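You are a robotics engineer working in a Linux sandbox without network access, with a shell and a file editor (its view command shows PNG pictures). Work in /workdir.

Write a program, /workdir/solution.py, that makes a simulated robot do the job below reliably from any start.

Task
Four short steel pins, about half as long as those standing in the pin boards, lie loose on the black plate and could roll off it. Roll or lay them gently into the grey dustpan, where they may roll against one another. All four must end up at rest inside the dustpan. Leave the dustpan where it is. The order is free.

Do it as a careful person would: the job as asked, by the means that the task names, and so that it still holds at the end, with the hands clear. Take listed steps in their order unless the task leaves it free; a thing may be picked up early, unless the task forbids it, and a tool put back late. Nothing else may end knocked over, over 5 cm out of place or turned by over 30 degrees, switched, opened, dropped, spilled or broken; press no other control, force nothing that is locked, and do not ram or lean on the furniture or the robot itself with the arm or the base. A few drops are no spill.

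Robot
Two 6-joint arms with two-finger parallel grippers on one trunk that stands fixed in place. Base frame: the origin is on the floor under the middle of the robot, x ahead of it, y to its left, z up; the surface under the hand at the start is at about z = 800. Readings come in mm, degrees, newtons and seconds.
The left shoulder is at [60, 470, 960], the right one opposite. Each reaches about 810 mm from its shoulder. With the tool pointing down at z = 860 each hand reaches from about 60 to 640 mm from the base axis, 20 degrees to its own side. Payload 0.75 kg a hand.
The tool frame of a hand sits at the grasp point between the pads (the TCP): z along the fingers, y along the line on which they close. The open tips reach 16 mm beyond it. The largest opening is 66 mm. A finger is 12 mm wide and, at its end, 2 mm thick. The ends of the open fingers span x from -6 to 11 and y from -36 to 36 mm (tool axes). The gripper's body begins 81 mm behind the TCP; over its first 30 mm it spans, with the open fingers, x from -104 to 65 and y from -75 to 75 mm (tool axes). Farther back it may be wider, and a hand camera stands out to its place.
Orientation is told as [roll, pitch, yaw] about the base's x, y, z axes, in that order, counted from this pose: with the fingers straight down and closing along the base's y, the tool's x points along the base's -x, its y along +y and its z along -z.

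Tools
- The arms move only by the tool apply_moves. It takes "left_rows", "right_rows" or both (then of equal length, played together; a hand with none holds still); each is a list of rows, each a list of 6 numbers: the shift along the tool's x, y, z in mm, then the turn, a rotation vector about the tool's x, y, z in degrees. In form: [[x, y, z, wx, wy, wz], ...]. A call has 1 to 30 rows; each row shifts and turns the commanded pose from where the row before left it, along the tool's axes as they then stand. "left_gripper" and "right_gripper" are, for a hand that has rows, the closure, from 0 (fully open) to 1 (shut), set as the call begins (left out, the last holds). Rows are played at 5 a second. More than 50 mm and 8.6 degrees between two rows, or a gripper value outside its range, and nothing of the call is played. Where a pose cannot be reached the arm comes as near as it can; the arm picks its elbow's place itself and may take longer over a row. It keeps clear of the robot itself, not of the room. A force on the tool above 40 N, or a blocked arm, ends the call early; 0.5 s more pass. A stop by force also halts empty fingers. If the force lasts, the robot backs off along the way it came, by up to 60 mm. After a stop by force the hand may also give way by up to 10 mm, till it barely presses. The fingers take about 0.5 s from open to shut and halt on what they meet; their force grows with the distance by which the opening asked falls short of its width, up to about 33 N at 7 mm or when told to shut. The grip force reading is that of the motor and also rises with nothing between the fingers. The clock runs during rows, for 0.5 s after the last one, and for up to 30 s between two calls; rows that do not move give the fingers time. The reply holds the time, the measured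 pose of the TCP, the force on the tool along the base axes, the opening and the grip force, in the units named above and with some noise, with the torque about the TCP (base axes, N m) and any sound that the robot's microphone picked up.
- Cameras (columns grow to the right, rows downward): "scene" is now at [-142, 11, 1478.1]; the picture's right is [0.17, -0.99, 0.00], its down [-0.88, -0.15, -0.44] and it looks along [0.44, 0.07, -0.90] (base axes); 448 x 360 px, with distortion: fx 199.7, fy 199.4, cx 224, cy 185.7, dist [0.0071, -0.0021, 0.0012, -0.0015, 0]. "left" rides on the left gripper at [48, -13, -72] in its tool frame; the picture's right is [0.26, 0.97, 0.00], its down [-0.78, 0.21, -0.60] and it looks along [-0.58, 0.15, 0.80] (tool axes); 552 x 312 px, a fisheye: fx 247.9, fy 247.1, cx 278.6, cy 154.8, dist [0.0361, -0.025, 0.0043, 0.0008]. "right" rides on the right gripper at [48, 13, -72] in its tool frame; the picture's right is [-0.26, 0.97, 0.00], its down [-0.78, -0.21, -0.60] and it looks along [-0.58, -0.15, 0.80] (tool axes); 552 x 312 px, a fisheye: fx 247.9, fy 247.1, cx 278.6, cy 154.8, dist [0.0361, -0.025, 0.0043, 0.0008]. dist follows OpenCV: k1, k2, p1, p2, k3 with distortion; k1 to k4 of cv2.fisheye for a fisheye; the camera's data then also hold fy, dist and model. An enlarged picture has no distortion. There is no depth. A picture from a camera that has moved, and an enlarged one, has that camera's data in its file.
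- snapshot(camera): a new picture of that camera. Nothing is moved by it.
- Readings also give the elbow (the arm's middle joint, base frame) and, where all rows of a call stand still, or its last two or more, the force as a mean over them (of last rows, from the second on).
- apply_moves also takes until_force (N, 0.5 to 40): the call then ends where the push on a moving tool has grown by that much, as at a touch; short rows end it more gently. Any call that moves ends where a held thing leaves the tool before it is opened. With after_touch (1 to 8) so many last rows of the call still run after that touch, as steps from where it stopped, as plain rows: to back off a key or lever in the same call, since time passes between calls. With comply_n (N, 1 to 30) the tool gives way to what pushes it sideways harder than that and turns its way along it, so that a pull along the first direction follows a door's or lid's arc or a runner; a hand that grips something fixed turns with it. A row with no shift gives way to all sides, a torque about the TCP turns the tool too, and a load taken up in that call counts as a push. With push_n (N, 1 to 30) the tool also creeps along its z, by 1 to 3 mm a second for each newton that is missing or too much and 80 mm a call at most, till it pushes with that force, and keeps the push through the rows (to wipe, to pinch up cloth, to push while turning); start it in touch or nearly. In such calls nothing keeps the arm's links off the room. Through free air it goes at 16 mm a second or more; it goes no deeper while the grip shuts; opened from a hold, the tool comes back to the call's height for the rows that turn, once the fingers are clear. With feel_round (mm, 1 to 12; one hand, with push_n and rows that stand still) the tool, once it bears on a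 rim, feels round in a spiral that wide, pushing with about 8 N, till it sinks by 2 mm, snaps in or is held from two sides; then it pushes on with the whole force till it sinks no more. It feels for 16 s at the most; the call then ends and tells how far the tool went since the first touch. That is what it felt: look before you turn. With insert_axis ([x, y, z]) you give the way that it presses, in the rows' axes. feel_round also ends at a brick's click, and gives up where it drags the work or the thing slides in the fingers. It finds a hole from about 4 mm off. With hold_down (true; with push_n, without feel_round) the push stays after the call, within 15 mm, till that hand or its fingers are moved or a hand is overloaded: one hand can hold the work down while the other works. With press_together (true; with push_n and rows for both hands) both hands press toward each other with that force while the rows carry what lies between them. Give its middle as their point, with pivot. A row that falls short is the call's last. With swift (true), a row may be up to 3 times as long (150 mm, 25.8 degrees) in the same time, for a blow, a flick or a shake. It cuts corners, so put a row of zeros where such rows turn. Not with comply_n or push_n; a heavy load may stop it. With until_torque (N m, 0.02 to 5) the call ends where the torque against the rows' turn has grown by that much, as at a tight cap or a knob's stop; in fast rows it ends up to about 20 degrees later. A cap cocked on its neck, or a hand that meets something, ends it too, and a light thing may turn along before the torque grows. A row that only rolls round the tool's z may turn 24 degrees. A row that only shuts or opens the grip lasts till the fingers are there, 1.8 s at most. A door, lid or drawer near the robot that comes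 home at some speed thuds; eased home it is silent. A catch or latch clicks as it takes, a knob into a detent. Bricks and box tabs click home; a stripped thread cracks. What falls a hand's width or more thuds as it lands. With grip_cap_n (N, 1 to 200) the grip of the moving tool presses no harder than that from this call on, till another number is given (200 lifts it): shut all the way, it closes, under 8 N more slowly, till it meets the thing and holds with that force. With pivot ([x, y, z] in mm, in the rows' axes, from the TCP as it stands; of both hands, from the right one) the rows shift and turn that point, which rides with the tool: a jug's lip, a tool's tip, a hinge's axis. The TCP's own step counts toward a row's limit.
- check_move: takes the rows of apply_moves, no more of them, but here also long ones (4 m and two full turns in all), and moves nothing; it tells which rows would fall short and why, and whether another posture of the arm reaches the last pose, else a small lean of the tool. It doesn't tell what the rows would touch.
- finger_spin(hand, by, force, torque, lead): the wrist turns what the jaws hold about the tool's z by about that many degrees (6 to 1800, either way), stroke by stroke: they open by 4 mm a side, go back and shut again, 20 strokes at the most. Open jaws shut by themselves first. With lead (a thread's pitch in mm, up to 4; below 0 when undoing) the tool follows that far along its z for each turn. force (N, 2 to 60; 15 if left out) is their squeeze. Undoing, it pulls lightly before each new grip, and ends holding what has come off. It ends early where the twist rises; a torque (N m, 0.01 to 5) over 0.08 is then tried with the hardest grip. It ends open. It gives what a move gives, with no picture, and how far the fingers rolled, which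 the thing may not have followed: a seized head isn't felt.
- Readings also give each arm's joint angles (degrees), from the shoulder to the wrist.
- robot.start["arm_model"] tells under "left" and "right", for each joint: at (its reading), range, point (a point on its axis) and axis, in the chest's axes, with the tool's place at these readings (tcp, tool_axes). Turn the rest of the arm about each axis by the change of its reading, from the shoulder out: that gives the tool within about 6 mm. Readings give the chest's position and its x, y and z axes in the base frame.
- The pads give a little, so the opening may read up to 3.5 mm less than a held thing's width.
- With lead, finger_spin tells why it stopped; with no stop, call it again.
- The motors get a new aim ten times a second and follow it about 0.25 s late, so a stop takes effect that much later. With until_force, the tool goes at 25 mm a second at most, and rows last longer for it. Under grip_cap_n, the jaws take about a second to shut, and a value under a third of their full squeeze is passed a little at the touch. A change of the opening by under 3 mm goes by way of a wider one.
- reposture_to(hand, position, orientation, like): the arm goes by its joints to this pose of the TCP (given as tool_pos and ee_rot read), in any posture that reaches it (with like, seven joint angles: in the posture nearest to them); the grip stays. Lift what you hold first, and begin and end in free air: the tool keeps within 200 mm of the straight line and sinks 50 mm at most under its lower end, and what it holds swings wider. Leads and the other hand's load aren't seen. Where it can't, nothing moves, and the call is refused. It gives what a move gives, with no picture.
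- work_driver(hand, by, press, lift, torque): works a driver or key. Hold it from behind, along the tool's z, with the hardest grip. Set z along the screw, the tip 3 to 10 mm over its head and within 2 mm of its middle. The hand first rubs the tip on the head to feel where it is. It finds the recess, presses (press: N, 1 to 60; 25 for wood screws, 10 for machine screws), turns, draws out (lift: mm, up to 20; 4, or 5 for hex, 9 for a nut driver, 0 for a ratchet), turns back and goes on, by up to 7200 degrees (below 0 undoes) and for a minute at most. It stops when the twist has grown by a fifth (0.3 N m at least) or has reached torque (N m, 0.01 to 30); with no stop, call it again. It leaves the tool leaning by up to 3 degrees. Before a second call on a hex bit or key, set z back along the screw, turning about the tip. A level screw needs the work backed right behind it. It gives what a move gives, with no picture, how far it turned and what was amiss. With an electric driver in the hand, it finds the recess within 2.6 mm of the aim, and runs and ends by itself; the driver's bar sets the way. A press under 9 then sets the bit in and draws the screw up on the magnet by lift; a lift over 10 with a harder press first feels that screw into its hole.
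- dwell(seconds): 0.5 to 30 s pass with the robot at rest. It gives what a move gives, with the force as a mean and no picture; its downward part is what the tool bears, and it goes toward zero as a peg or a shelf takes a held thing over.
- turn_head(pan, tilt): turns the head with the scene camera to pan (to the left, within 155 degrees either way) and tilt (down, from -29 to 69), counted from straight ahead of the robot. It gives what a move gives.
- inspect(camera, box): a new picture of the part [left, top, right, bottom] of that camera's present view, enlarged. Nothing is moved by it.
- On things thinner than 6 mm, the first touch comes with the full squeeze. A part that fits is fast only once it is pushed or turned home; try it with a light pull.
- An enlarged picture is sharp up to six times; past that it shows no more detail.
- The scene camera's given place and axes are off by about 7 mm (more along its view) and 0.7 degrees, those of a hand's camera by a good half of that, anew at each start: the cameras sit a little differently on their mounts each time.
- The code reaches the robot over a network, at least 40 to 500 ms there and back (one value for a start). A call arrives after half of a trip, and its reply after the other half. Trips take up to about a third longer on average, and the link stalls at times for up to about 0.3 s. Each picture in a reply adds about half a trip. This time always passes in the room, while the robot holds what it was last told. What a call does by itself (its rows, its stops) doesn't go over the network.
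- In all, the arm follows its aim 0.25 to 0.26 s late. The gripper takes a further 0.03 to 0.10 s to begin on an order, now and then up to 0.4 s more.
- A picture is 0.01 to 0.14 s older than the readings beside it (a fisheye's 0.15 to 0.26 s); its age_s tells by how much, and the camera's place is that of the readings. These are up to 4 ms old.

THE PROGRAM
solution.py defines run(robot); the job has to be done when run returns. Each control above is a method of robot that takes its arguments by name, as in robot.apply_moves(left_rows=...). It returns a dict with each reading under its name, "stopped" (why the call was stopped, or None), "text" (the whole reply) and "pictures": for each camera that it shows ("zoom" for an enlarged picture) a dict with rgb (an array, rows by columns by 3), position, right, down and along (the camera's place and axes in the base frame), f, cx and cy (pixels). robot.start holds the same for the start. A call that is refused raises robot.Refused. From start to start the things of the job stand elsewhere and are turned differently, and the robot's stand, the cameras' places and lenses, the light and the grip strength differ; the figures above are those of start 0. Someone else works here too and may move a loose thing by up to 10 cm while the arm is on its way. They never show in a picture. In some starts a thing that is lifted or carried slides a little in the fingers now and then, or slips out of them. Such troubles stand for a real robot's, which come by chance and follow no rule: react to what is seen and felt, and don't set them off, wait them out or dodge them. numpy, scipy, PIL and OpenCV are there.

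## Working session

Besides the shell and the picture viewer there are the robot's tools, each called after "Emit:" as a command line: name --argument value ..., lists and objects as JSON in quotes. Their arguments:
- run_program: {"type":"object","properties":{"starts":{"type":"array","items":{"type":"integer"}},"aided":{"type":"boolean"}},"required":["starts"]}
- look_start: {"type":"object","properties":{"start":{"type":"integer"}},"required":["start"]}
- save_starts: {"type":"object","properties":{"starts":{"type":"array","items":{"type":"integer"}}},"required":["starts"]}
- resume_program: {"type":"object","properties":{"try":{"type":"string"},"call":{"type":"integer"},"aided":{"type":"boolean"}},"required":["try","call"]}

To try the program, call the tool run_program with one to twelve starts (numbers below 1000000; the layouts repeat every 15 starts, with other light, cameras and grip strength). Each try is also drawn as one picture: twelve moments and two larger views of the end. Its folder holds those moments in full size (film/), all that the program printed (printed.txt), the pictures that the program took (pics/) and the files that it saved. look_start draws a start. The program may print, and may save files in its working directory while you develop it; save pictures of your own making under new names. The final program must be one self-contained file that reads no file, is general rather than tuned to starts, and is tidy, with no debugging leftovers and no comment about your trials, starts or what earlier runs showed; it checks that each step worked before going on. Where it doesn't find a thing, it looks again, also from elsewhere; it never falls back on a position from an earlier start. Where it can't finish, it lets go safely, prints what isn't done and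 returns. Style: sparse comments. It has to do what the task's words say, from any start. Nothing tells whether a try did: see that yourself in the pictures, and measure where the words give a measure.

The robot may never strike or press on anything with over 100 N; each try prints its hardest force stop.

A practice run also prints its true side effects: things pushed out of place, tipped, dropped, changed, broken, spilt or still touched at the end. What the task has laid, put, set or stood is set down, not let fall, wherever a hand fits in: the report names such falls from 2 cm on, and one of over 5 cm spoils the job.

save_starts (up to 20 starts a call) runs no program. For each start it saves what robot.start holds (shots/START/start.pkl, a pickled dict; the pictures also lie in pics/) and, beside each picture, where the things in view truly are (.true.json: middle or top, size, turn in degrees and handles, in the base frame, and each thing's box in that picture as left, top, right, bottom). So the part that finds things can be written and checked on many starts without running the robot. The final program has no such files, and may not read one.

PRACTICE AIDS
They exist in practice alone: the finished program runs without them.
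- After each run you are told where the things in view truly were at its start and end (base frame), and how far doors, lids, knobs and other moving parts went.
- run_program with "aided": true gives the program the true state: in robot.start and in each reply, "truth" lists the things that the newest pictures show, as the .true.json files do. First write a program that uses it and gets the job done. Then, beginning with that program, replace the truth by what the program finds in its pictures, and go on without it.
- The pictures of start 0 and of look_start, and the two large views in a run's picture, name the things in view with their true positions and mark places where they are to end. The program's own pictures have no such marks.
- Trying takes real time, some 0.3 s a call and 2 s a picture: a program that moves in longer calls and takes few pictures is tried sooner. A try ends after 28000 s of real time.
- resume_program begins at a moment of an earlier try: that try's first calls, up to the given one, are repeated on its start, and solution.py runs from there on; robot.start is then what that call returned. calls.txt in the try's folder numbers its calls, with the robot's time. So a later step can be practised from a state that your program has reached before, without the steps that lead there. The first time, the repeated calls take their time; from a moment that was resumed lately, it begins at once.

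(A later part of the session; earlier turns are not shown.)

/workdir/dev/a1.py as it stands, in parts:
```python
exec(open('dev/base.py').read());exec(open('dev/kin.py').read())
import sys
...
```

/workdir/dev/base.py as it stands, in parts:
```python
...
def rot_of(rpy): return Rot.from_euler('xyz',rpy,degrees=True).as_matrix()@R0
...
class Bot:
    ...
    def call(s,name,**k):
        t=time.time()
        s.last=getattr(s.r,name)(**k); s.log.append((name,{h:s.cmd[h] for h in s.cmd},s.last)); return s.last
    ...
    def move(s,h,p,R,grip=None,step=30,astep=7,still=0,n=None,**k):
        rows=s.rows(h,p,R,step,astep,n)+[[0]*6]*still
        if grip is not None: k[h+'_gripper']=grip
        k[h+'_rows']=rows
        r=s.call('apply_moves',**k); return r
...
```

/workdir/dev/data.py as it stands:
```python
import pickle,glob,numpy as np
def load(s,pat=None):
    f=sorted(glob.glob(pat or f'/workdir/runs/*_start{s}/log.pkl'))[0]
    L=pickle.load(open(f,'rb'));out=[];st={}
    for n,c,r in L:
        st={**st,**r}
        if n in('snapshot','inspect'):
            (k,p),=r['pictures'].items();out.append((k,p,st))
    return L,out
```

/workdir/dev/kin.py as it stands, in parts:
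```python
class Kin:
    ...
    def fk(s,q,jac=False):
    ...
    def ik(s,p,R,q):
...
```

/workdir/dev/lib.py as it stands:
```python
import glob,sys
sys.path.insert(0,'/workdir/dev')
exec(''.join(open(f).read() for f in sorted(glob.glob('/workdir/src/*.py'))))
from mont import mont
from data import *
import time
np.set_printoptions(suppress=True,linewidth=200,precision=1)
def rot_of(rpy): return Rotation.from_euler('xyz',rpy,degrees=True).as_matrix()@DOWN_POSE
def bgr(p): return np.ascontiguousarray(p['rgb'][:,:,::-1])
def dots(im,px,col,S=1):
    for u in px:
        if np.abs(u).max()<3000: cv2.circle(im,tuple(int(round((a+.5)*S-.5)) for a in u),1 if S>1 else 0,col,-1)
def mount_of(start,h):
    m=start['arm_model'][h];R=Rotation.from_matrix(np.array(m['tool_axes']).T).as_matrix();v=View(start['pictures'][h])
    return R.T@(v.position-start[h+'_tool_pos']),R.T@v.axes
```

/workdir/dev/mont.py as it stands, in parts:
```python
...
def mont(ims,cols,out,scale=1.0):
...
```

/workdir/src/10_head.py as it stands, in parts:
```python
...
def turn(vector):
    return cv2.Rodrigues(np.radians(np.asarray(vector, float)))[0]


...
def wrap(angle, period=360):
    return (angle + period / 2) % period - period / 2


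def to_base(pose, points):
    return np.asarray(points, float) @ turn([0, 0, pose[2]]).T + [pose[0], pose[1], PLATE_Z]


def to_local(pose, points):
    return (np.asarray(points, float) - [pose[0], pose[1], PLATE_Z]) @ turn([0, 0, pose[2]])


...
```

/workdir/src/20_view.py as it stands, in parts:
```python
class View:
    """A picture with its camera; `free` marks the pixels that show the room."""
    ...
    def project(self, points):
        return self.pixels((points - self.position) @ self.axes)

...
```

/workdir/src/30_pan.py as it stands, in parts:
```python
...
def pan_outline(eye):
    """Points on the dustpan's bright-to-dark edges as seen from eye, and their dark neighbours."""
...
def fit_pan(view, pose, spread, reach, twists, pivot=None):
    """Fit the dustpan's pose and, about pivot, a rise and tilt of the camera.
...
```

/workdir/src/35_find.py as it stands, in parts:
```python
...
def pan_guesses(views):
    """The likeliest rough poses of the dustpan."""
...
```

```bash
cd /workdir && cat dev/base.py dev/e5.py dev/a6.py dev/a8.py dev/a9.py dev/e3.py; ls runs; python3 - <<'E'
import pickle,numpy as np
s=pickle.load(open('shots/0/start.pkl','rb'))
print([k for k in s]); m=s['arm_model']['left']
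for k in m: print(k,m[k])
print({k:(v if k!='rgb' else v.shape) for k,v in s['pictures']['left'].items()})
E
```

```text
import numpy as np, cv2, pickle, time
from scipy.spatial.transform import Rotation as Rot
R0=np.diag([-1.,1.,-1.])
def rot_of(rpy): return Rot.from_euler('xyz',rpy,degrees=True).as_matrix()@R0
def rpy_of(R): return Rot.from_matrix(R@R0).as_euler('xyz',degrees=True)
def rv(v): return Rot.from_rotvec(np.radians(v)).as_matrix()
class Bot:
    def __init__(s,robot):
        s.r=robot; s.last=robot.start; s.log=[('start',None,robot.start)]
        s.cmd={h:(np.array(s.last[h+'_tool_pos'],float),rot_of(s.last[h+'_ee_rot'])) for h in('left','right')}
    def call(s,name,**k):
        t=time.time()
        s.last=getattr(s.r,name)(**k); s.log.append((name,{h:s.cmd[h] for h in s.cmd},s.last)); return s.last
    def rows(s,h,p,R,step=30,astep=7,n=None):
        p0,Ra=s.cmd[h]; p=np.array(p,float)
        w=Rot.from_matrix(Ra.T@R).as_rotvec(degrees=True)
        n=n or max(1,int(np.ceil(max(np.linalg.norm(p-p0)/step,np.linalg.norm(w)/astep))))
        out=[];Rc=Ra
        for i in range(n):
            out.append([*map(float,Rc.T@(p-p0)/n),*map(float,w/n)]); Rc=Rc@rv(w/n)
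        s.cmd[h]=(p,R); return out
    def move(s,h,p,R,grip=None,step=30,astep=7,still=0,n=None,**k):
        rows=s.rows(h,p,R,step,astep,n)+[[0]*6]*still
        if grip is not None: k[h+'_gripper']=grip
        k[h+'_rows']=rows
        r=s.call('apply_moves',**k); return r
    def show(s,h):
        r=s.last
        print(f"{len(s.log)-1} t={r['time']:.1f} {h} cmd",s.cmd[h][0].round(1),rpy_of(s.cmd[h][1]).round(1),'got',r[h+'_tool_pos'],r[h+'_ee_rot'],'F',r[h+'_wrist_force'],'T',r[h+'_ft_torque'],'w',r[h+'_grip_width'],r[h+'_grasp_force'],'q',r[h+'_joint angles'],r['stopped'])
    def save(s): pickle.dump(s.log,open('log.pkl','wb'))
def proj_scene(pic,P):
    d=np.array(P,float)-pic['position']
    return pic['cx']+pic['f']*(d@pic['right'])/(d@pic['along']),pic['cy']+pic['f']*(d@pic['down'])/(d@pic['along'])
def T(b): return [t for t in b.last['truth'] if t['name'].startswith('short')]
def pan(b): return [t for t in b.last['truth'] if t['name']=='dustpan' and 'top' in t][0]
def run(robot):
    b=Bot(robot)
    P=pan(b);pins=T(b)
    b.call('turn_head',pan=0,tilt=50)
    D=rot_of([0,0,0])
    b.move('left',[190,430,1060],D);b.move('right',[190,-430,1060],D)
    sc=b.call('snapshot',camera='scene')['pictures']['scene']
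    def zoom(c,w,h):
        u,v=proj_scene(sc,c); b.call('inspect',camera='scene',box=[int(u-w/2),int(v-h/2),int(u+w/2),int(v+h/2)])
    zoom([430,240,800],160,128);zoom([430,-240,800],160,128);zoom(P['top'],110,88)
    for h,s in(('left',1),('right',-1)):
        c=np.array(P['top'][:2]);d=c-[60,470*s];dist=np.linalg.norm(d);d/=dist;az=np.degrees(np.arctan2(d[1],d[0]))
        pitch=15
        R=rot_of([0,-pitch,az]);p=np.r_[c-d*175*np.tan(np.radians(29+pitch)),980]
        b.move(h,p,R,grip=0.0,still=1);b.call('snapshot',camera=h)
        b.move(h,p,R,grip=0.55,still=2);b.call('snapshot',camera=h)
        t=min(pins,key=lambda t:np.linalg.norm(np.array(t['centre'][:2])-[350,150*s]))
        q=np.array(t['centre'][:2])-[6,0]
        pitch=[0,20][int(abs(P['yaw']))%2];R=rot_of([0,-pitch,0])
        b.move(h,[q[0]-70,q[1],930],R,grip=0.33,still=1);b.call('snapshot',camera=h)
        b.move(h,[q[0],q[1],900],R,still=1);b.call('snapshot',camera=h)
        if abs(q[1]-c[1])>220:
            b.move(h,[q[0],q[1],850],R,still=1);b.call('snapshot',camera=h)
        b.move(h,[q[0],q[1],930],R)
        y=(P['yaw']+90-az+90)%180-90+az
        R=rot_of([0,-20,y]);p=np.r_[c-d*max(0,dist-590),910]
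        b.move(h,p,R,grip=0.68,still=1);b.call('snapshot',camera=h)
        b.move(h,[190,430*s,1060],D)
    b.save()
exec(open('dev/lib.py').read())
ims=[];OFF={}
for s in range(15,30):
    L,o=load(s)
    for h in SIDE:
        k,p,st=[x for x in o if x[0]==h][1]
        mp,mR=mount_of(L[0][2],h);w=st[h+'_grip_width'];v=View(p)
        place=lambda x,P:v.pixels((P-mp-x)@mR)
        pts,bes=finger_outline(mp,w);px=place(np.zeros(3),pts);nr=unit(place(np.zeros(3),bes)-px)
        slid=slide_outline(v,px,nr,24,[0])
        x0=least_squares(lambda x:np.r_[(place(x,pts)-slid).ravel()/15,x/3],np.zeros(3)).x
        x,sh,n=fit_outline(v,lambda x:finger_outline(mp+x,w),place,np.zeros(3),np.full(3,3.),(8,5,3,2),start=x0,least_step=0.2)
        print(s,h,w,x,round(sh,2),n,end=' | ');OFF[s,h]=x
        im=cv2.resize(bgr(p)[50:210,180:380],None,fx=2,fy=2,interpolation=cv2.INTER_CUBIC);dots(im,place(x,pts)[::2]-[180,50],(0,0,255),2)
        if s<21: ims.append(im)
    print()
print(mp,np.mean([v*[1,SIDE[k[1]],1] for k,v in OFF.items()],axis=0),np.std(list(OFF.values()),axis=0))
pickle.dump(OFF,open('dev/off.pkl','wb'))
mont(ims,4,'dev/m1.png')
exec(open('dev/lib.py').read())
OFF=pickle.load(open('dev/off2.pkl','rb'));ims=[]
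for s in range(15,30):
    L,o=load(s);P=[t for t in L[0][2]['truth'] if 'top' in t][0];pose=[*P['top'][:2],P['yaw']]
    v=View(o[3][1]);x,sh,n=fit_pan(v,pose,np.array([30,30,10,.1,.1,.1]),30,[0]);print(s,'scene',x[:3]-pose,round(sh,2),n)
    for h in SIDE:
        xs=[x for x in o if x[0]==h];mp,mR=mount_of(L[0][2],h);out=''
        for k,p,st in (xs[0],xs[1],xs[-1]):
            v=View(p);R=v.axes@mR.T;t=v.position-R@mp;v.position=v.position+R@OFF[s,h]
            for sd in(1,-1): v.hide(finger_corners(st[h+'_grip_width'],sd,FINGER[:3])@R.T+t,4)
            x,sh,n=fit_pan(v,pose,np.array([10,10,5,6,4,4]),45,[-5,0,5],pivot=t)
            # true tool pose error
            Rz=turn([0,0,pose[2]-x[2]]);dR=Rz@turn([x[4],x[5],0]);tt=Rz@(t+x[3]*UP-[x[0],x[1],0])+[pose[0],pose[1],0]
            out+=f' | dp{tt-t} dr{turn_vector(dR)} {sh:.2f} {n}'
            if s in(15,18,20):
                im=bgr(p);im[v.free==0]//=2
                pts,_=pan_outline(to_local(x,turn([x[4],x[5],0])@(v.position-t)+t+x[3]*UP));dots(im,v.project((to_base(x,pts)-t-x[3]*UP)@turn([x[4],x[5],0])+t),(0,0,255));ims.append(im)
        print('  ',h[0],out)
mont(ims[:12],3,'dev/m1.png')
exec(open('dev/lib.py').read())
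OFF=pickle.load(open('dev/off2.pkl','rb'));ims=[]
for s in range(15,30):
    L,o=load(s);P=[t for t in L[0][2]['truth'] if 'top' in t][0];pose=np.array([*P['top'][:2],P['yaw']])
    T=np.array([t['centre'][:2] for t in o[0][2]['truth'] if t['name'].startswith('short')])-[6,0]
    t0=time.time();vs=[View(o[1][1]),View(o[2][1])]
    g=next(pan_guesses(vs));v=View(o[3][1]);x,sh,n=fit_pan(v,g,np.array([30,30,10,.1,.1,.1]),30,[-8,-4,0,4,8])
    for v in vs: hide_pan(v,x)
    pins=find_loose_pins(vs);off=x[:2]-pose[:2]
    print(s,(g-x[:3]).round(),round(sh,2),f'{time.time()-t0:.1f}s',end=' ')
    for p,q,se in pins:
        d=p[:2]-off-T;d=d[np.linalg.norm(d,axis=1).argmin()];print(f'[{d[0]:.0f} {d[1]:.0f} {wrap(p[2]):.0f} q{q:.2f} s{se:.1f}]',end=' ')
    print()
    if s in(15,19,28):
        for k in(1,2):
            im=cv2.resize(bgr(o[k][1]),None,fx=1.25,fy=1.25)
            for p,q,se in pins:
                px=(vs[k-1].project(pin_points(vs[0].position,*lying(p))[0])+.5)*1.25-.5;dots(im,px[PIN_PROBES[:,3]<0],(0,0,255))
            ims.append(im)
mont(ims,3,'dev/m1.png')
def T(b): return [t for t in b.last['truth'] if t['name'].startswith('short')]
def pan(b): return [t for t in b.last['truth'] if t['name']=='dustpan' and 'top' in t][0]
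def inpan(b):
    P=pan(b);a=np.radians(P['yaw']);u=np.array([np.cos(a),np.sin(a)]);v=np.array([-u[1],u[0]])
    print('   t',b.last['time'],'pan',P['top'],P['yaw'],[(round(float((np.array(t['centre'][:2])-P['top'][:2])@u)),round(float((np.array(t['centre'][:2])-P['top'][:2])@v)),t['centre'][2],t['yaw'],t['tilt']) for t in T(b) if np.linalg.norm(np.array(t['centre'][:2])-P['top'][:2])<130])
def near(b,p): return min(T(b),key=lambda t:np.linalg.norm(np.array(t['centre'][:2])-p))
def descend(b,h,p,R,z0):
    p=np.array(p,float)
    b.move(h,[p[0],p[1],z0],R,step=12,still=1)
    off=b.cmd[h][0]-b.last[h+'_tool_pos']
    b.move(h,p+off,R,step=6,still=2)
    return off
def pick(b,h,p0,dx=0,pitch=0):
    D=rot_of([0,pitch,0])
    b.move(h,[*p0,900],D,grip=0.0)
    b.move(h,[*p0,870],D,grip=0.0)
    t=near(b,p0);print(t)
    p=np.array([t['centre'][0]-6+dx,t['centre'][1],819.])
    b.move(h,[*p[:2],870],D)
    b.call('snapshot',camera=h)
    descend(b,h,p,D,850)
    b.call('snapshot',camera=h)
    b.move(h,b.cmd[h][0],D,still=4,grip=1); print(near(b,p[:2]))
    b.call('snapshot',camera=h)
    b.move(h,[*p[:2],860],D,step=8,still=2); print(near(b,p[:2]))
    b.move(h,[*p[:2],910],D,step=15,still=2); print(near(b,p[:2]))
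    b.call('snapshot',camera=h)
def run(robot):
    b=Bot(robot)
    b.call('turn_head',pan=0,tilt=50)
    b.move('right',[200,-330,1080],rot_of([0,0,0]))
    h='left'
    for k,(p0,dx,s) in enumerate([([300,300],0,-30),([300,380],12,20)]):
        pick(b,h,np.array(p0),dx)
        P=pan(b);a=np.radians(P['yaw']);u=np.array([np.cos(a),np.sin(a)])
        D=rot_of([0,0,P['yaw']-270])
        c=np.array(P['top'][:2])+s*u
        b.move(h,[*c,910],D,step=20,still=2); inpan(b)
        b.call('snapshot',camera=h)
        off=descend(b,h,[*c,840],D,870);inpan(b)
        for z in (830,826,822,818):
            b.move(h,np.array([*c,z])+off,D,step=4,still=2); inpan(b)
        b.call('snapshot',camera=h)
        b.call('inspect',camera='scene',box=[140,130,240,230])
        b.move(h,b.cmd[h][0],D,still=4,grip=0.6); inpan(b)
        b.move(h,b.cmd[h][0],D,still=4,grip=0.4); inpan(b)
        b.call('snapshot',camera=h)
        b.call('dwell',seconds=2); inpan(b)
        b.move(h,[*c,900],D,step=10); inpan(b)
        b.call('snapshot',camera=h)
        b.call('dwell',seconds=5); inpan(b)
    # nudge the front pin backward
    c2=c+35*u
    b.move(h,[*c2,900],D,grip=1); 
    off=descend(b,h,[*c2,825],D,860); inpan(b)
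    b.move(h,np.array([*(c+0*u),825])+off,D,step=8); inpan(b)
    for i in range(6):
        b.call('dwell',seconds=0.5); inpan(b)
    b.move(h,np.array([*(c-25*u),825])+off,D,step=25); inpan(b)
    for i in range(6):
        b.call('dwell',seconds=0.5); inpan(b)
    b.move(h,[*(c-25*u),900],D,step=10); inpan(b)
    b.call('snapshot',camera=h)
    b.save()
002_start1
003_start1
004_start1
005_start4
006_start1
007_start15
007_start16
007_start17
007_start18
007_start19
007_start20
007_start21
007_start22
008_start23
008_start24
008_start25
008_start26
008_start27
008_start28
008_start29
['stopped', 'text', 'time', 'left_tool_pos', 'left_ee_rot', 'left_wrist_force', 'left_ft_torque', 'left_grip_width', 'left_grasp_force', 'left_joint angles', 'left_elbow', 'right_tool_pos', 'right_ee_rot', 'right_wrist_force', 'right_ft_torque', 'right_grip_width', 'right_grasp_force', 'right_joint angles', 'right_elbow', 'chest position', 'chest axes', 'head pan, tilt', 'pictures', 'arm_model']
at [60.65, 18.6, 0.0, 61.76, 0.03, 100.33, 60.49]
range [[-175.0, 175.0], [-104.0, 70.0], [0.0, 0.0], [2.0, 178.0], [-175.0, 175.0], [-105.0, 126.0], [-175.0, 175.0]]
point [[60.0, 470.0, -48.0], [60.0, 470.0, 0.0], [60.0, 470.0, 0.0], [134.6, 337.4, 265.3], [231.2, 165.5, 298.8], [279.5, 79.6, 315.6], [278.9, 80.6, 210.8]]
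axis [[0.0, 0.0, -1.0], [0.8717, 0.4901, 0.0], [0.0, 0.0, 0.0], [0.8717, 0.4901, 0.0], [-0.4832, 0.8594, -0.1674], [0.8717, 0.49, -0.0005], [0.0063, -0.0102, 0.9999]]
slides [False, False, False, False, False, False, False]
tcp [278.3, 81.6, 115.8]
tool_axes [[-1.0, 0.0021, 0.0055], [0.0021, 0.9999, 0.0102], [-0.0055, 0.0102, -0.9999]]
{'position': array([ 230.3,   68. , 1149.5]), 'right': array([-0.2528,  0.9675,  0.0118]), 'down': array([0.7799, 0.1965, 0.5944]), 'along': array([ 0.5726,  0.1594, -0.8041]), 'f': 247.9, 'cx': 278.6, 'cy': 154.8, 'fy': 247.1, 'dist': array([ 0.0361, -0.025 ,  0.0043,  0.0008]), 'model': 'fisheye', 'age_s': 0.153, 'rgb': (312, 552, 3)}
```

View /workdir/start0/pics/000_scene.png

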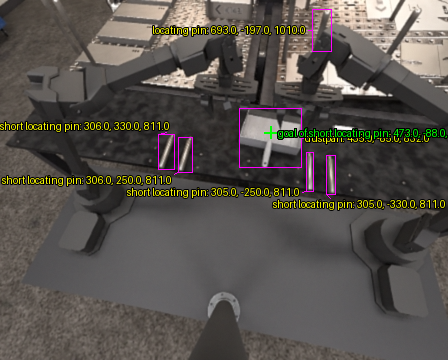

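```bash
cd /workdir && cat > dev/b1.py <<'E'
exec(open('dev/lib.py').read())
L,o=load(17)
print([(k,st.get(k+'_tool_pos'),st.get(k+'_grip_width')) for k,p,st in o])
ims=[bgr(p) for k,p,st in o]
mont([cv2.resize(i,(552,int(i.shape[0]*552/i.shape[1])))[:360] if i.shape[1]!=552 else i for i in ims[1:10]],3,'dev/m1.png')
print(L[0][2]['truth'])
E
python3 dev/b1.py; cat dev/mont.py
```

```text
[('scene', None, None), ('zoom', None, None), ('zoom', None, None), ('zoom', None, None), ('left', [442.2, 17.4, 984.4], 66.0), ('left', [442.0, 16.9, 984.2], 30.0), ('left', [280.0, 199.9, 925.3], 43.7), ('left', [347.2, 202.6, 903.5], 43.7), ('left', [350.4, 198.0, 858.1], 43.7), ('left', [437.8, 18.6, 914.7], 21.0), ('right', [411.1, -214.9, 979.2], 66.3), ('right', [410.9, -213.9, 979.4], 30.0), ('right', [281.7, -296.8, 930.2], 44.2), ('right', [346.4, -299.4, 902.1], 44.2), ('right', [537.3, -123.9, 909.6], 20.9)]
[{'name': 'short locating pin', 'centre': [356.0, 200.0, 811.0], 'size': [22.0, 22.0, 169.0], 'yaw': -90.0, 'tilt': 90, 'foot_top_z': [800.0, 822.0]}, {'name': 'dustpan', 'top': [551.0, -114.0, 805.0], 'size': [143.0, 202.0], 'yaw': 1.0}, {'name': 'short locating pin', 'centre': [356.0, -300.0, 811.0], 'size': [22.0, 22.0, 169.0], 'yaw': -90.0, 'tilt': 90, 'foot_top_z': [800.0, 822.0]}, {'name': 'short locating pin', 'centre': [356.0, 280.0, 811.0], 'size': [22.0, 22.0, 169.0], 'yaw': -90.0, 'tilt': 90, 'foot_top_z': [800.0, 822.0]}, {'name': 'short locating pin', 'centre': [356.0, -380.0, 811.0], 'size': [22.0, 22.0, 169.0], 'yaw': -90.0, 'tilt': 90, 'foot_top_z': [800.0, 822.0]}, {'name': 'dustpan', 'centre': [513.0, -115.0, 832.0], 'size': [343.0, 245.0, 64.0], 'yaw': 1.0, 'tilt': 0, 'foot_top_z': [800.0, 864.0], 'handles': [[395.0, -116.0, 849.0]]}, {'name': 'locating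 pin', 'centre': [743.0, -247.0, 1010.0], 'size': [22.0, 22.0, 319.0], 'yaw': -90.0, 'tilt': 10, 'foot_top_z': [850.0, 1170.0]}, {'name': 'marker pen', 'centre': [600.0, -470.0, 809.0], 'size': [135.0, 20.0, 18.0], 'yaw': -90.0, 'tilt': 0, 'foot_top_z': [800.0, 818.0]}]
import sys,cv2,numpy as np
def mont(ims,cols,out,scale=1.0):
    ims=[cv2.resize(i,None,fx=scale,fy=scale,interpolation=cv2.INTER_CUBIC if scale>1 else cv2.INTER_AREA) if scale!=1 else i for i in ims]
    h=max(i.shape[0] for i in ims);w=max(i.shape[1] for i in ims)
    rows=(len(ims)+cols-1)//cols
    M=np.zeros((rows*h,cols*w,3),np.uint8)
    for k,i in enumerate(ims):
        if i.ndim==2: i=cv2.cvtColor(i,cv2.COLOR_GRAY2BGR)
        M[k//cols*h:k//cols*h+i.shape[0],k%cols*w:k%cols*w+i.shape[1]]=i
    cv2.imwrite(out,M)
if __name__=='__main__':
    mont([cv2.imread(f) for f in sys.argv[4:]],int(sys.argv[2]),sys.argv[1],float(sys.argv[3]))
```

View /workdir/dev/m1.png

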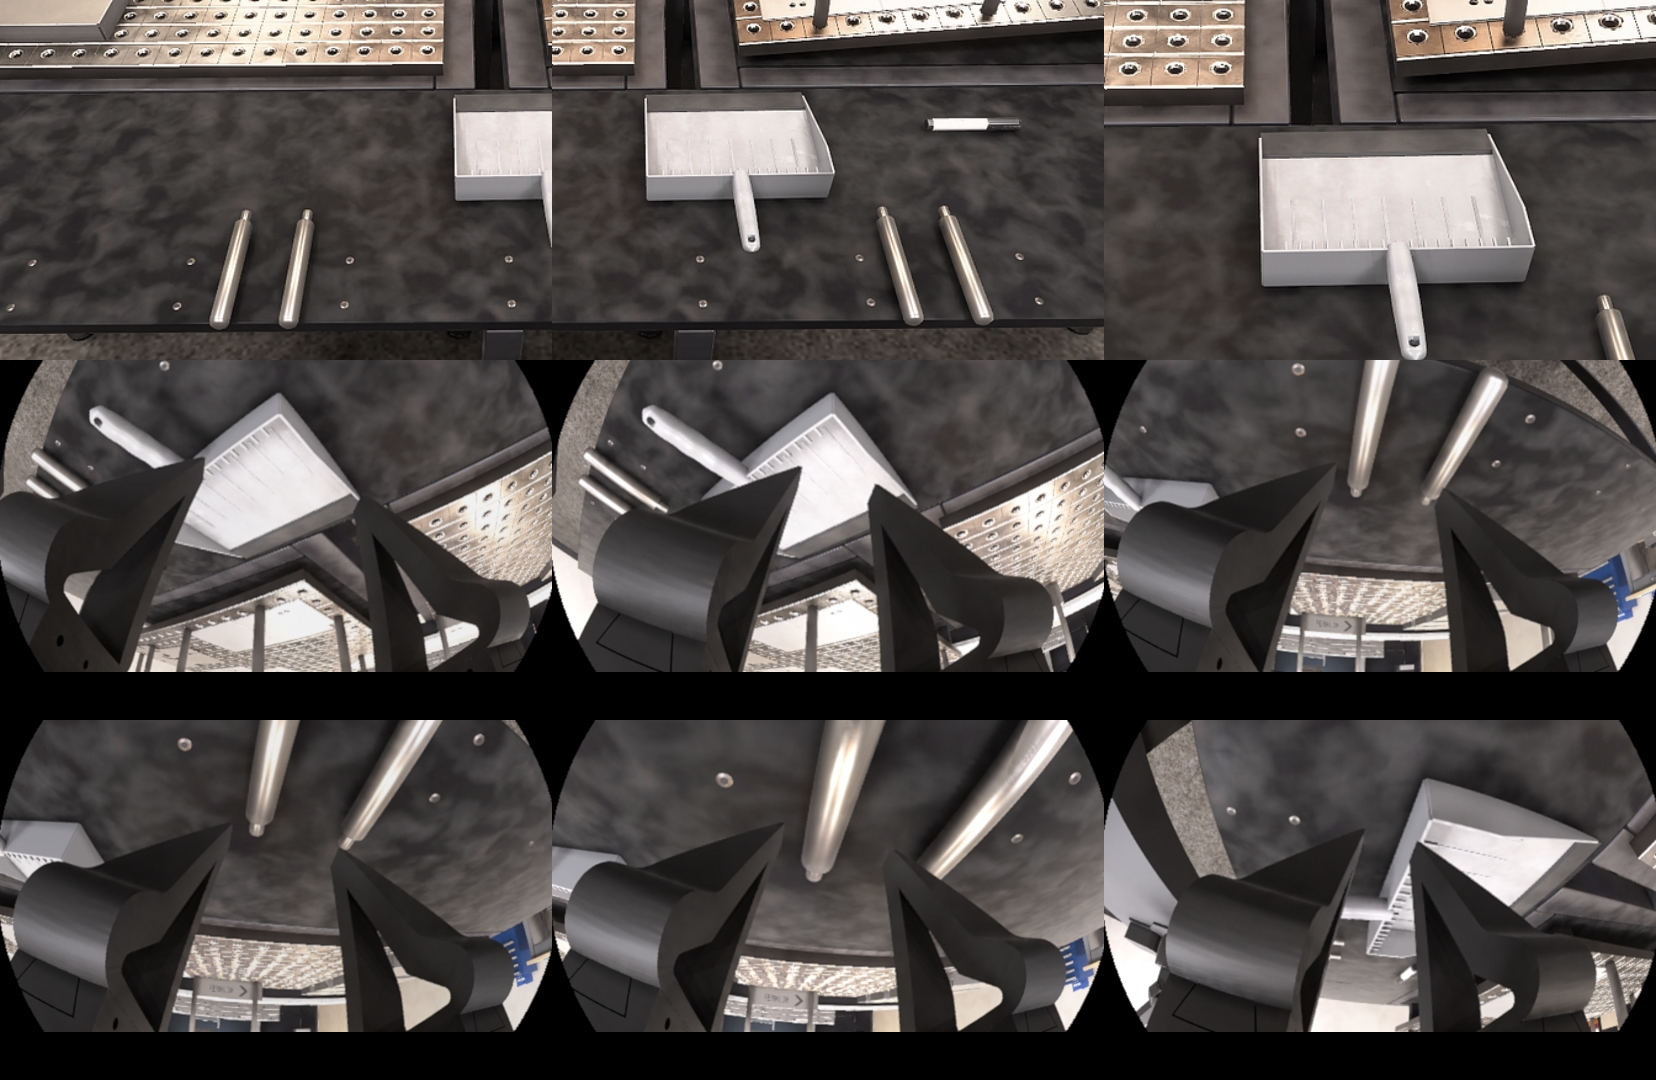

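```bash
cd /workdir && cat > dev/b2.py <<'E'
exec(open('dev/lib.py').read())
Rot=Rotation
exec(open('dev/kin.py').read())
np.set_printoptions(precision=2)
ALL=[]
for s in range(15,30):
    L,o=load(s)
    for h in SIDE:
        K=Kin(L[0][2],h);qp=np.array(L[0][2][h+'_joint angles'])[K.idx];D=[];prev=None
        for n,c,r in L[1:]:
            if n!='apply_moves':continue
            q=np.array(r[h+'_joint angles'])[K.idx]
            if r['stopped'] or 'out of reach' in r['text']: 
                if np.abs(q-qp).max()>1: break
            qc,e=K.ik(*c[h],q)
            if np.abs(q-qp).max()>3: D.append((qc-q,q-qp,q,r[h+'_wrist_force']))
            qp=q
        lag=np.array([d[0] for d in D]);dq=np.array([d[1] for d in D]);ALL+=[(s,h,*d) for d in D]
        up=np.array([np.median(lag[dq[:,j]>3,j]) if (dq[:,j]>3).any() else np.nan for j in range(6)]);dn=np.array([np.median(lag[dq[:,j]<-3,j]) if (dq[:,j]<-3).any() else np.nan for j in range(6)])
        print(s,h[0],'h',(up-dn)/2,'b',(up+dn)/2)
import matplotlib;matplotlib.use('Agg');import matplotlib.pyplot as plt
f,a=plt.subplots(2,3,figsize=(13,7))
for j in range(6):
    a.flat[j].scatter([np.arcsinh(d[3][j]) for d in ALL],[d[2][j] for d in ALL],c=[d[4][1] for d in ALL],s=8)
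plt.tight_layout();plt.savefig('dev/m1.png',dpi=80)
E
python3 dev/b2.py 2>&1 | tail -34
```

```text
15 r h [0.26 0.55 0.46 0.18 0.06 0.44] b [ 0.22  0.13 -0.25 -0.46  0.34  0.72]
16 l h [0.01 0.47 0.4  0.35 0.36 0.04] b [ 0.12  0.45 -0.35 -0.28  0.16  0.45]
16 r h [0.1  0.46 0.37 0.25 0.38 0.27] b [ 0.04  0.2  -0.13 -0.25 -0.01  0.17]
17 l h [-0.14  0.76  0.43  0.13  0.27  0.12] b [ 0.11  0.21 -0.43  0.16  0.24 -0.25]
17 r h [-0.06  0.56  0.4   0.35  0.41  0.34] b [-0.09 -0.12  0.12 -0.16  0.29  0.23]
18 l h [-0.11  0.48  0.1   0.01  0.03  0.26] b [ 0.24 -0.01 -0.22 -0.5  -0.    0.39]
18 r h [-0.06  0.67  0.25 -0.14  0.32  0.12] b [ 0.29 -0.07 -0.15 -0.55  0.17  0.27]
19 l h [0.11 0.45 0.32 0.36 0.32 0.22] b [-0.16  0.12 -0.22  0.27  0.08 -0.07]
19 r h [-0.59  0.69  0.34  0.28  0.34  0.38] b [ 0.52  0.27 -0.38  0.01  0.16 -0.1 ]
20 l h [0.12 0.69 0.21  nan 0.25 0.25] b [ 0.18 -0.03  0.06   nan  0.1   0.17]
20 r h [ 0.12  0.31  0.39  0.3  -0.06  0.7 ] b [ 0.23  0.16  0.02 -0.78  0.17  0.77]
21 l h [-0.15  0.54  0.46  0.46 -0.07  0.48] b [ 0.22  0.18 -0.36 -0.33  0.35  0.53]
21 r h [-0.09  0.76  0.39  0.7   0.2   0.42] b [ 0.08  0.07 -0.17 -0.39  0.21  0.3 ]
22 l h [ 0.16  0.43  0.31 -0.11  0.26  0.04] b [ 0.1   0.32 -0.32 -0.26  0.26  0.13]
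22 r h [-0.08  0.4   0.14 -0.07  0.15  0.02] b [ 0.21  0.19 -0.26 -0.32  0.18  0.2 ]
23 l h [-0.03  0.55  0.19  0.39  0.43  0.32] b [ 0.35 -0.03 -0.07 -0.28  0.27  0.39]
23 r h [ 0.26  0.71  0.51  0.21  0.23 -0.02] b [-0.01  0.05 -0.18 -0.25  0.25 -0.04]
24 l h [0.03 0.57 0.4  0.42 0.17 0.34] b [ 0.09  0.15  0.01 -0.11  0.05  0.46]
24 r h [-0.76  0.57  0.36  0.37  0.42  0.37] b [ 0.89  0.25 -0.3  -0.61  0.19  0.52]
25 l h [-0.09  0.39  0.09  0.08  0.29  0.17] b [ 0.11 -0.04 -0.16 -0.31  0.18  0.22]
25 r h [-0.01  0.39  0.27  0.09  0.13  0.02] b [ 0.22  0.19  0.22 -0.58  0.04  0.46]
26 l h [-0.28  0.15  0.35  0.08  0.34  0.1 ] b [ 0.32  0.12 -0.46 -0.73  0.37  0.36]
26 r h [-0.1   0.64  0.07  0.08  0.24  0.25] b [ 0.36  0.06 -0.28 -0.36  0.21  0.13]
27 l h [0.08 0.73 0.25 0.62 0.26 0.14] b [-0.03  0.18 -0.14 -0.16 -0.06 -0.19]
27 r h [0.08 0.59 0.3  0.52 0.14 0.29] b [ 0.05  0.06  0.   -0.07 -0.15  0.08]
28 l h [-0.11  0.73  0.52  0.16  0.25  0.15] b [ 0.21  0.41 -0.71 -0.18  0.44  0.07]
28 r h [-0.23  0.42  0.43  0.13  0.19  0.19] b [ 0.43  0.17 -0.15 -0.12  0.35  0.4 ]
29 l h [-0.03  0.77  0.43  0.65  0.2   0.7 ] b [ 0.35  0.05 -0.11 -0.43 -0.06  0.63]
29 r h [-0.31  0.64  0.34  0.6   0.27  0.33] b [ 0.43 -0.02 -0.12 -0.39  0.13  0.29]
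Traceback (most recent call last):
  File "/workdir/dev/b2.py", line 21, in <module>
    import matplotlib;matplotlib.use('Agg');import matplotlib.pyplot as plt
    ^^^^^^^^^^^^^^^^^
ModuleNotFoundError: No module named 'matplotlib'
```

```bash
cd /workdir && cat > dev/e6.py <<'E'
def run(robot):
    b=Bot(robot)
    np.set_printoptions(suppress=True,linewidth=200,precision=2)
    for h,s in(('left',1),('right',-1)):
        K=Kin(robot.start,h)
        b.call('reposture_to',hand=h,position=[190,430*s,1060],orientation=[0,0,0]);b.cmd[h]=(np.array([190.,430*s,1060]),rot_of([0,0,0]))
    for h,s in(('left',1),('right',-1)):
        K=Kin(robot.start,h)
        for p,e in(([350,280*s,930],[0,0,0]),([520,30*s,930],[0,-25,-20*s])):
            b.move(h,p,rot_of(e),still=2)
            q0,_=K.ik(*b.cmd[h],np.array(b.last[h+'_joint angles'])[K.idx])
            sg=np.array([1,1,1,1,1,1.])
            print('POSE',h,p,q0)
            for d in [-2,-4,-3.5,-3,-2.5,-2,-1.5,-1,0,2,1.5,1,.5,0,-.5,-1,-2]:
                q=q0+d*sg
                r=b.move(h,*K.fk(q),still=1,step=15)
                print(d,q-np.array(r[h+'_joint angles'])[K.idx],r[h+'_wrist_force'],r['stopped'])
            r=b.call('dwell',seconds=3);print('dw',q-np.array(r[h+'_joint angles'])[K.idx])
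        b.move(h,[190,430*s,1060],rot_of([0,0,0]))
E
cat dev/base.py dev/kin.py dev/e6.py > solution.py
```

```text
(no output)
```

Emit:
run_program --starts '[15,16]'

```text
start 15: the program ran to its end; ended at 127 s after 80 calls; force stops 0; side effects: none; picture: runs/009_start15/film.png
truly, at the start (base frame, mm): short locating pin middle [306.0, 250.0, 811.0], turned -90.0 degrees; dustpan top [473.0, -88.0, 805.0], turned -5.0 degrees; short locating pin middle [305.0, -250.0, 811.0], turned -90.0 degrees; short locating pin middle [306.0, 330.0, 811.0], turned -90.0 degrees; short locating pin middle [305.0, -330.0, 811.0], turned -90.0 degrees; dustpan middle [435.0, -85.0, 832.0], turned -5.0 degrees; locating pin middle [693.0, -197.0, 1010.0], turned -90.0 degrees
truly, at the end (base frame, mm): short locating pin middle [306.0, 250.0, 811.0], turned -90.0 degrees; dustpan top [473.0, -88.0, 805.0], turned -5.0 degrees; short locating pin middle [305.0, -250.0, 811.0], turned -90.0 degrees; short locating pin middle [306.0, 330.0, 811.0], turned -90.0 degrees; short locating pin middle [305.0, -330.0, 811.0], turned -90.0 degrees; marker pen middle [550.0, -420.0, 809.0], turned -90.0 degrees
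truly, parts that move: long blank flange turns from -100 (shut) to 100 (open) degrees: 0 at the start, 0 to 0 on the way, 0 at the end; long blank flange turns from -100 (shut) to 100 (open) degrees: -0 at the start, -0 to -0 on the way, -0 at the end; long blank flange turns from -100 (shut) to 100 (open) degrees: 0 at the start, 0 to 0 on the way, 0 at the end
-1.94 -0.26  0.61 -0.1 ] [20.9, -21.9, 0.8] None
dw [-0.01 -1.98 -2.04 -0.26  0.71 -0.1 ]
POSE right [350, -280, 930] [ 33.23   2.97 112.04   0.04  65.04  33.18]
-2 [ 0.03 -1.43 -0.86 -0.26 -0.36  0.18] [2.4, 3.0, -5.3] None
-4 [-0.27 -1.83 -0.86  0.14 -0.06 -0.22] [1.9, 2.4, -5.0] None
-3.5 [ 0.13 -1.33 -0.36  0.24  0.34  0.28] [7.4, 3.5, -1.1] None
-3 [ 0.13 -0.83  0.04  0.24  0.24 -0.12] [8.1, 3.3, 2.1] None
-2.5 [ 0.03 -0.33  0.24  0.34  0.04 -0.02] [3.9, 1.2, 3.6] None
-2 [ 0.13  0.07  0.14  0.24  0.14 -0.22] [1.9, -0.9, 5.9] None
-1.5 [ 0.03 -0.03  0.24  0.34  0.14 -0.02] [2.1, -0.7, 4.2] None
-1 [-0.07 -0.13  0.14  0.04  0.14  0.08] [-0.8, -0.5, 2.6] None
0 [ 0.03  0.07  0.04  0.34  0.14 -0.02] [-0.3, -1.2, 2.9] None
2 [ 0.23  0.17 -0.26 -0.06  0.34  0.08] [0.6, -1.4, 3.5] None
1.5 [-0.27 -0.43 -0.76  0.14 -0.16 -0.22] [-8.9, -5.2, -2.2] None
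1 [-0.17 -0.93 -1.16 -0.06  0.04 -0.22] [-3.6, -0.9, -4.6] None
0.5 [-0.37 -1.43 -0.86  0.04 -0.36 -0.22] [-4.1, -0.8, -6.3] None
0 [-0.37 -1.83 -0.86  0.04 -0.26 -0.42] [-2.2, 0.4, -7.6] None
-0.5 [-0.17 -1.93 -0.56  0.04 -0.46  0.08] [0.6, 1.2, -7.2] None
-1 [-0.17 -1.73 -0.66  0.04 -0.26 -0.22] [2.0, 2.2, -6.4] None
-2 [-0.27 -2.03 -0.56  0.04 -0.46 -0.22] [-0.1, 2.1, -7.8] None
dw [-0.17 -1.93 -0.36  0.04 -0.36 -0.22]
POSE right [520, -30, 930] [ 47.2   47.2   44.53 -12.16  66.27  29.9 ]
-2 [-0.2  -1.7  -0.37 -0.26 -0.43 -0.  ] [-12.9, -12.8, -6.3] None
-4 [-0.2  -3.   -0.37 -0.16 -0.43 -0.  ] [-3.9, -2.5, -9.3] None
-3.5 [ 0.1  -2.4  -0.27  0.24  0.07  0.2 ] [11.4, 8.3, -1.0] None
-3 [ 0.1  -1.9  -0.07  0.04 -0.33  0.2 ] [-9.4, -8.5, -6.1] None
-2.5 [ 0.1  -1.4   0.13  0.14 -0.13 -0.1 ] [-1.8, -2.1, -1.3] None
-2 [ 0.1  -0.9   0.53  0.24 -0.53  0.1 ] [0.9, -0.4, 2.3] None
-1.5 [ 0.1  -0.4   0.43 -0.06 -0.33  0.1 ] [4.6, 3.3, 5.7] None
-1 [ 0.1  -0.2  -0.27  0.14 -0.03 -0.1 ] [6.0, 6.0, 6.6] None
0 [-0.2  -0.5  -0.07  0.34 -0.53 -0.3 ] [-10.7, -13.2, -0.9] None
2 [ 0.1  -0.3  -0.07  0.14 -0.03  0.1 ] [-3.3, -4.0, 2.0] None
1.5 [-0.3  -0.9  -0.57 -0.06 -0.33 -0.3 ] [-3.5, -3.0, 0.3] None
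1 [-0.3  -1.3  -1.07 -0.16 -0.03 -0.5 ] [6.6, 7.9, 0.2] None
0.5 [-0.1  -1.8  -1.37 -0.36 -0.03  0.1 ] [-7.3, -6.8, -5.0] None
0 [-0.2  -2.3  -0.87 -0.16 -0.23 -0.1 ] [-5.9, -4.7, -6.3] None
-0.5 [-0.3  -2.7  -0.47 -0.16 -0.23 -0.2 ] [20.3, 21.9, -0.7] None
-1 [-0.2  -3.2   0.23 -0.16 -0.73 -0.  ] [-4.1, -3.3, -7.8] None
-2 [-0.2  -3.3   0.83 -0.06 -0.73 -0.  ] [21.4, 23.6, 1.2] None
dw [-0.2  -3.2   0.83 -0.06 -0.73 -0.  ]

start 16: the program ran to its end; ended at 119 s after 80 calls; force stops 0; side effects: none; picture: runs/009_start16/film.png
truly, at the start (base frame, mm): short locating pin middle [356.0, 300.0, 811.0], turned -90.0 degrees; dustpan top [420.0, -5.0, 805.0], turned 167.0 degrees; short locating pin middle [356.0, -200.0, 811.0], turned -90.0 degrees; short locating pin middle [356.0, 380.0, 811.0], turned -90.0 degrees; short locating pin middle [356.0, -280.0, 811.0], turned -90.0 degrees; dustpan middle [457.0, -13.0, 832.0], turned 167.0 degrees; locating pin middle [743.0, -147.0, 1010.0], turned -90.0 degrees; marker pen middle [600.0, -370.0, 809.0], turned -90.0 degrees
truly, at the end (base frame, mm): short locating pin middle [356.0, 300.0, 811.0], turned -90.0 degrees; dustpan top [420.0, -5.0, 805.0], turned 167.0 degrees; short locating pin middle [356.0, -200.0, 811.0], turned -90.0 degrees; short locating pin middle [356.0, 380.0, 811.0], turned -90.0 degrees; short locating pin middle [356.0, -280.0, 811.0], turned -90.0 degrees
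truly, parts that move: long blank flange turns from -100 (shut) to 100 (open) degrees: 0 at the start, 0 to 0 on the way, 0 at the end; long blank flange turns from -100 (shut) to 100 (open) degrees: -0 at the start, -0 to -0 on the way, -0 at the end
-3.05 -0.66 -0.27 -0.18 -0.17] [-2.4, 1.0, -8.2] None
dw [-0.18 -2.85 -0.46 -0.17 -0.18 -0.17]
POSE right [350, -280, 930] [ 33.25   2.93 112.09   0.03  65.02  33.18]
-2 [-0.25 -2.07 -0.51  0.03 -0.48 -0.22] [-0.4, -0.2, -8.7] None
-4 [-0.25 -1.77 -0.71 -0.07 -0.38 -0.02] [-0.6, 0.7, -8.2] None
-3.5 [ 0.25 -1.27 -0.11 -0.07 -0.08  0.18] [-2.3, -2.0, -3.9] None
-3 [ 0.15 -0.77  0.39  0.13  0.02  0.28] [5.4, 2.1, 2.9] None
-2.5 [ 0.35 -0.37  0.39  0.03 -0.08  0.38] [0.8, -0.6, 4.6] None
-2 [ 0.25 -0.27  0.49  0.13 -0.08  0.28] [2.7, 0.9, 5.3] None
-1.5 [ 0.15 -0.17  0.29  0.23  0.02 -0.02] [1.5, -0.2, 5.0] None
-1 [ 0.25 -0.07  0.09  0.23  0.32  0.28] [1.5, 0.6, 4.6] None
0 [ 0.45 -0.17  0.19 -0.07  0.22  0.58] [2.8, 1.4, 3.6] None
2 [ 0.25 -0.17  0.19  0.13  0.22  0.18] [3.0, 1.2, 5.1] None
1.5 [-0.05 -0.67 -0.31  0.03 -0.28 -0.22] [-6.2, -3.1, -0.1] None
1 [ 0.05 -1.17 -0.51 -0.17 -0.28  0.28] [-5.8, -2.5, -5.2] None
0.5 [ 0.05 -1.57 -0.61 -0.27 -0.38  0.08] [-2.9, -1.5, -6.6] None
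0 [-0.15 -1.77 -0.71 -0.07 -0.38 -0.42] [-1.5, 0.6, -6.9] None
-0.5 [-0.25 -1.87 -0.41  0.03 -0.58 -0.32] [-1.8, -0.1, -9.3] None
-1 [-0.25 -1.87 -0.61  0.13 -0.48 -0.62] [-1.6, -0.5, -7.3] None
-2 [-0.15 -1.87 -0.71 -0.17 -0.38 -0.42] [-1.6, 0.3, -7.2] None
dw [-0.15 -1.77 -0.51 -0.17 -0.28 -0.32]
POSE right [520, -30, 930] [ 47.22  47.13  44.65 -12.17  66.22  29.92]
-2 [-0.38 -2.07 -0.85  0.03 -0.28 -0.28] [-8.0, -8.8, -7.2] None
-4 [-0.08 -2.87 -0.95 -0.17 -0.18 -0.18] [-1.7, -0.8, -7.9] None
-3.5 [ 0.22 -2.37 -0.35 -0.07  0.12  0.12] [14.9, 13.9, 2.0] None
-3 [ 0.12 -1.87  0.15  0.13  0.22 -0.08] [14.6, 12.8, 3.3] None
-2.5 [ 0.12 -1.37  0.45  0.03 -0.28  0.02] [-7.6, -7.7, -1.2] None
-2 [ 0.12 -0.97  0.85  0.23 -0.28  0.02] [5.2, 5.7, 5.8] None
-1.5 [ 0.02 -0.77  0.25  0.33 -0.28 -0.18] [5.0, 5.7, 5.9] None
-1 [ 0.12 -0.67  0.25  0.03 -0.38  0.12] [6.9, 6.6, 6.3] None
0 [ 0.12 -0.37  0.25  0.13  0.02  0.02] [4.4, 3.9, 4.8] None
2 [ 0.12 -0.17 -0.25  0.03  0.32  0.22] [2.2, 0.6, 3.7] None
1.5 [ 0.02 -0.77 -0.55 -0.27  0.12  0.02] [3.9, 5.0, 2.8] None
1 [-0.08 -1.17 -0.55 -0.27 -0.48 -0.18] [-13.9, -16.2, -4.9] None
0.5 [-0.18 -1.67  0.15 -0.17 -0.78 -0.18] [-9.7, -10.1, -1.8] None
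0 [-0.38 -2.17  0.05  0.13 -0.48 -0.48] [6.4, 7.4, -0.7] None
-0.5 [-0.18 -2.57 -0.35 -0.17 -0.48 -0.38] [-5.8, -5.5, -6.1] None
-1 [-0.18 -2.97  0.65 -0.17 -0.58  0.12] [14.0, 15.5, 1.1] None
-2 [-0.08 -2.97 -0.35 -0.07 -0.08  0.02] [14.0, 15.3, -1.5] None
dw [-0.08 -2.87 -0.35  0.03 -0.08  0.02]
```

```bash
cd /workdir && cat > dev/b3.py <<'E'
exec(open('dev/lib.py').read())
ims=[]
for s in range(15,30):
    L,o=load(s);P=[t for t in L[0][2]['truth'] if 'top' in t][0];pose=np.array([*P['top'][:2],P['yaw']])
    t0=time.time();vs=[View(o[1][1]),View(o[2][1])];v=View(o[3][1])
    sp=np.array([30,30,10,8,.5,.5])
    ref,rs,rn=fit_pan(v,pose,sp,30,[0])
    out=f'{s} ref{ref-np.r_[pose,0,0,0]} {rs:.2f} {rn} |'
    for k,g in enumerate(pan_guesses(vs)):
        x,sh,n=fit_pan(v,g,np.array([60,60,15,3,.1,.1]),70,range(-16,17,4))
        x,sh2,n=fit_pan(v,x[:3],sp,14,[-2,0,2])
        d=x[:3]-ref[:3];d[2]=wrap(d[2]);e=g-ref[:3];e[2]=wrap(e[2])
        out+=f' g{e.round()} {sh:.2f} {d.round()} {sh2:.2f} {n} |'
        break
    print(out,f'{time.time()-t0:.1f}s')
    if s in(18,19,20,24,28,29):
        x=ref;im=bgr(o[3][1]);t=v.position
        pts,_=pan_outline(to_local(x,t+x[3]*UP));dots(im,v.project((to_base(x,pts)-t-x[3]*UP)@turn([x[4],x[5],0])+t),(0,0,255));ims.append(im)
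mont(ims,3,'dev/m1.png')
E
python3 dev/b3.py
```

```text
15 ref[ 0.9  5.6  0.2 -7.3  0.1 -0.2] 1.00 257 | g[-2. -4. -3.] 0.99 [-0.  0. -0.] 1.00 257 | 0.2s
16 ref[-9.4 -0.4 -0.1  4.3  0.5 -0.1] 1.00 283 | g[-65.   9.   1.] 0.47 [-37.   8.   0.] 0.56 155 | 0.2s
17 ref[-4.   1.9 -0.  -9.9  0.5  0. ] 1.00 289 | g[  -3.   -4. -177.] 0.43 [  40.   -1. -180.] 0.50 140 | 0.2s
18 ref[ 5.1  7.6  0.6 -2.2 -0.2  0.5] 0.96 239 | g[-42. -20. -95.] 0.29 [ 83. -29. -90.] 0.35 92 | 0.2s
19 ref[-3.8 -0.4 -0.1  5.5  0.1  0.8] 0.99 272 | g[ -9. -40.  93.] 0.39 [-14.   7.  90.] 0.42 101 | 0.2s
20 ref[ -0.6 -11.7  -0.1   0.9  -0.8   0.7] 0.96 231 | g[-32.  37. -88.] 0.29 [ 11.  -5. -90.] 0.49 117 | 0.2s
21 ref[-17.7  15.2   0.5   4.4   0.3  -0.1] 0.97 236 | g[-62.  11.   6.] 0.97 [-0.  0. -0.] 0.97 236 | 0.2s
22 ref[-1.1  9.   0.5  3.2  0.2  0.4] 0.97 278 | g[ 7. 10.  8.] 0.96 [0. 0. 0.] 0.97 278 | 0.2s
23 ref[-0.   6.3  0.7 -2.9 -0.4 -0.4] 0.93 226 | g[-10.  11.  -6.] 0.93 [-0.  0. -0.] 0.93 226 | 0.2s
24 ref[-0.8 -8.  -0.1  8.3  0.4  0.7] 1.00 274 | g[-57.  -0.   5.] 0.49 [-27.  -1.   0.] 0.56 159 | 0.2s
25 ref[ 2.3  4.4  0.2 -4.9 -0.5 -0.1] 0.96 231 | g[ 3.  2. -7.] 0.96 [ 0.  0. -0.] 0.96 231 | 0.2s
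26 ref[-1.4 -7.5  0.  -0.7 -0.4  0. ] 0.96 231 | g[ 2. -4. -9.] 0.97 [-0. -0.  0.] 0.96 231 | 0.2s
27 ref[ 6.3 -0.2 -0.3 -1.3  0.4  0. ] 0.95 233 | g[ 2. -5.  2.] 0.94 [ 0. -0.  0.] 0.94 231 | 0.2s
28 ref[-24.4  -6.2   0.1  -9.    0.5   0.6] 0.96 232 | g[  36.   -8. -177.] 0.48 [  16.  -17. -178.] 0.53 137 | 0.2s
29 ref[-1.5  8.9  1.1 -6.2  0.4  0.6] 1.00 260 | g[15. -3. -3.] 1.00 [-0.  0. -0.] 1.00 260 | 0.2s
```

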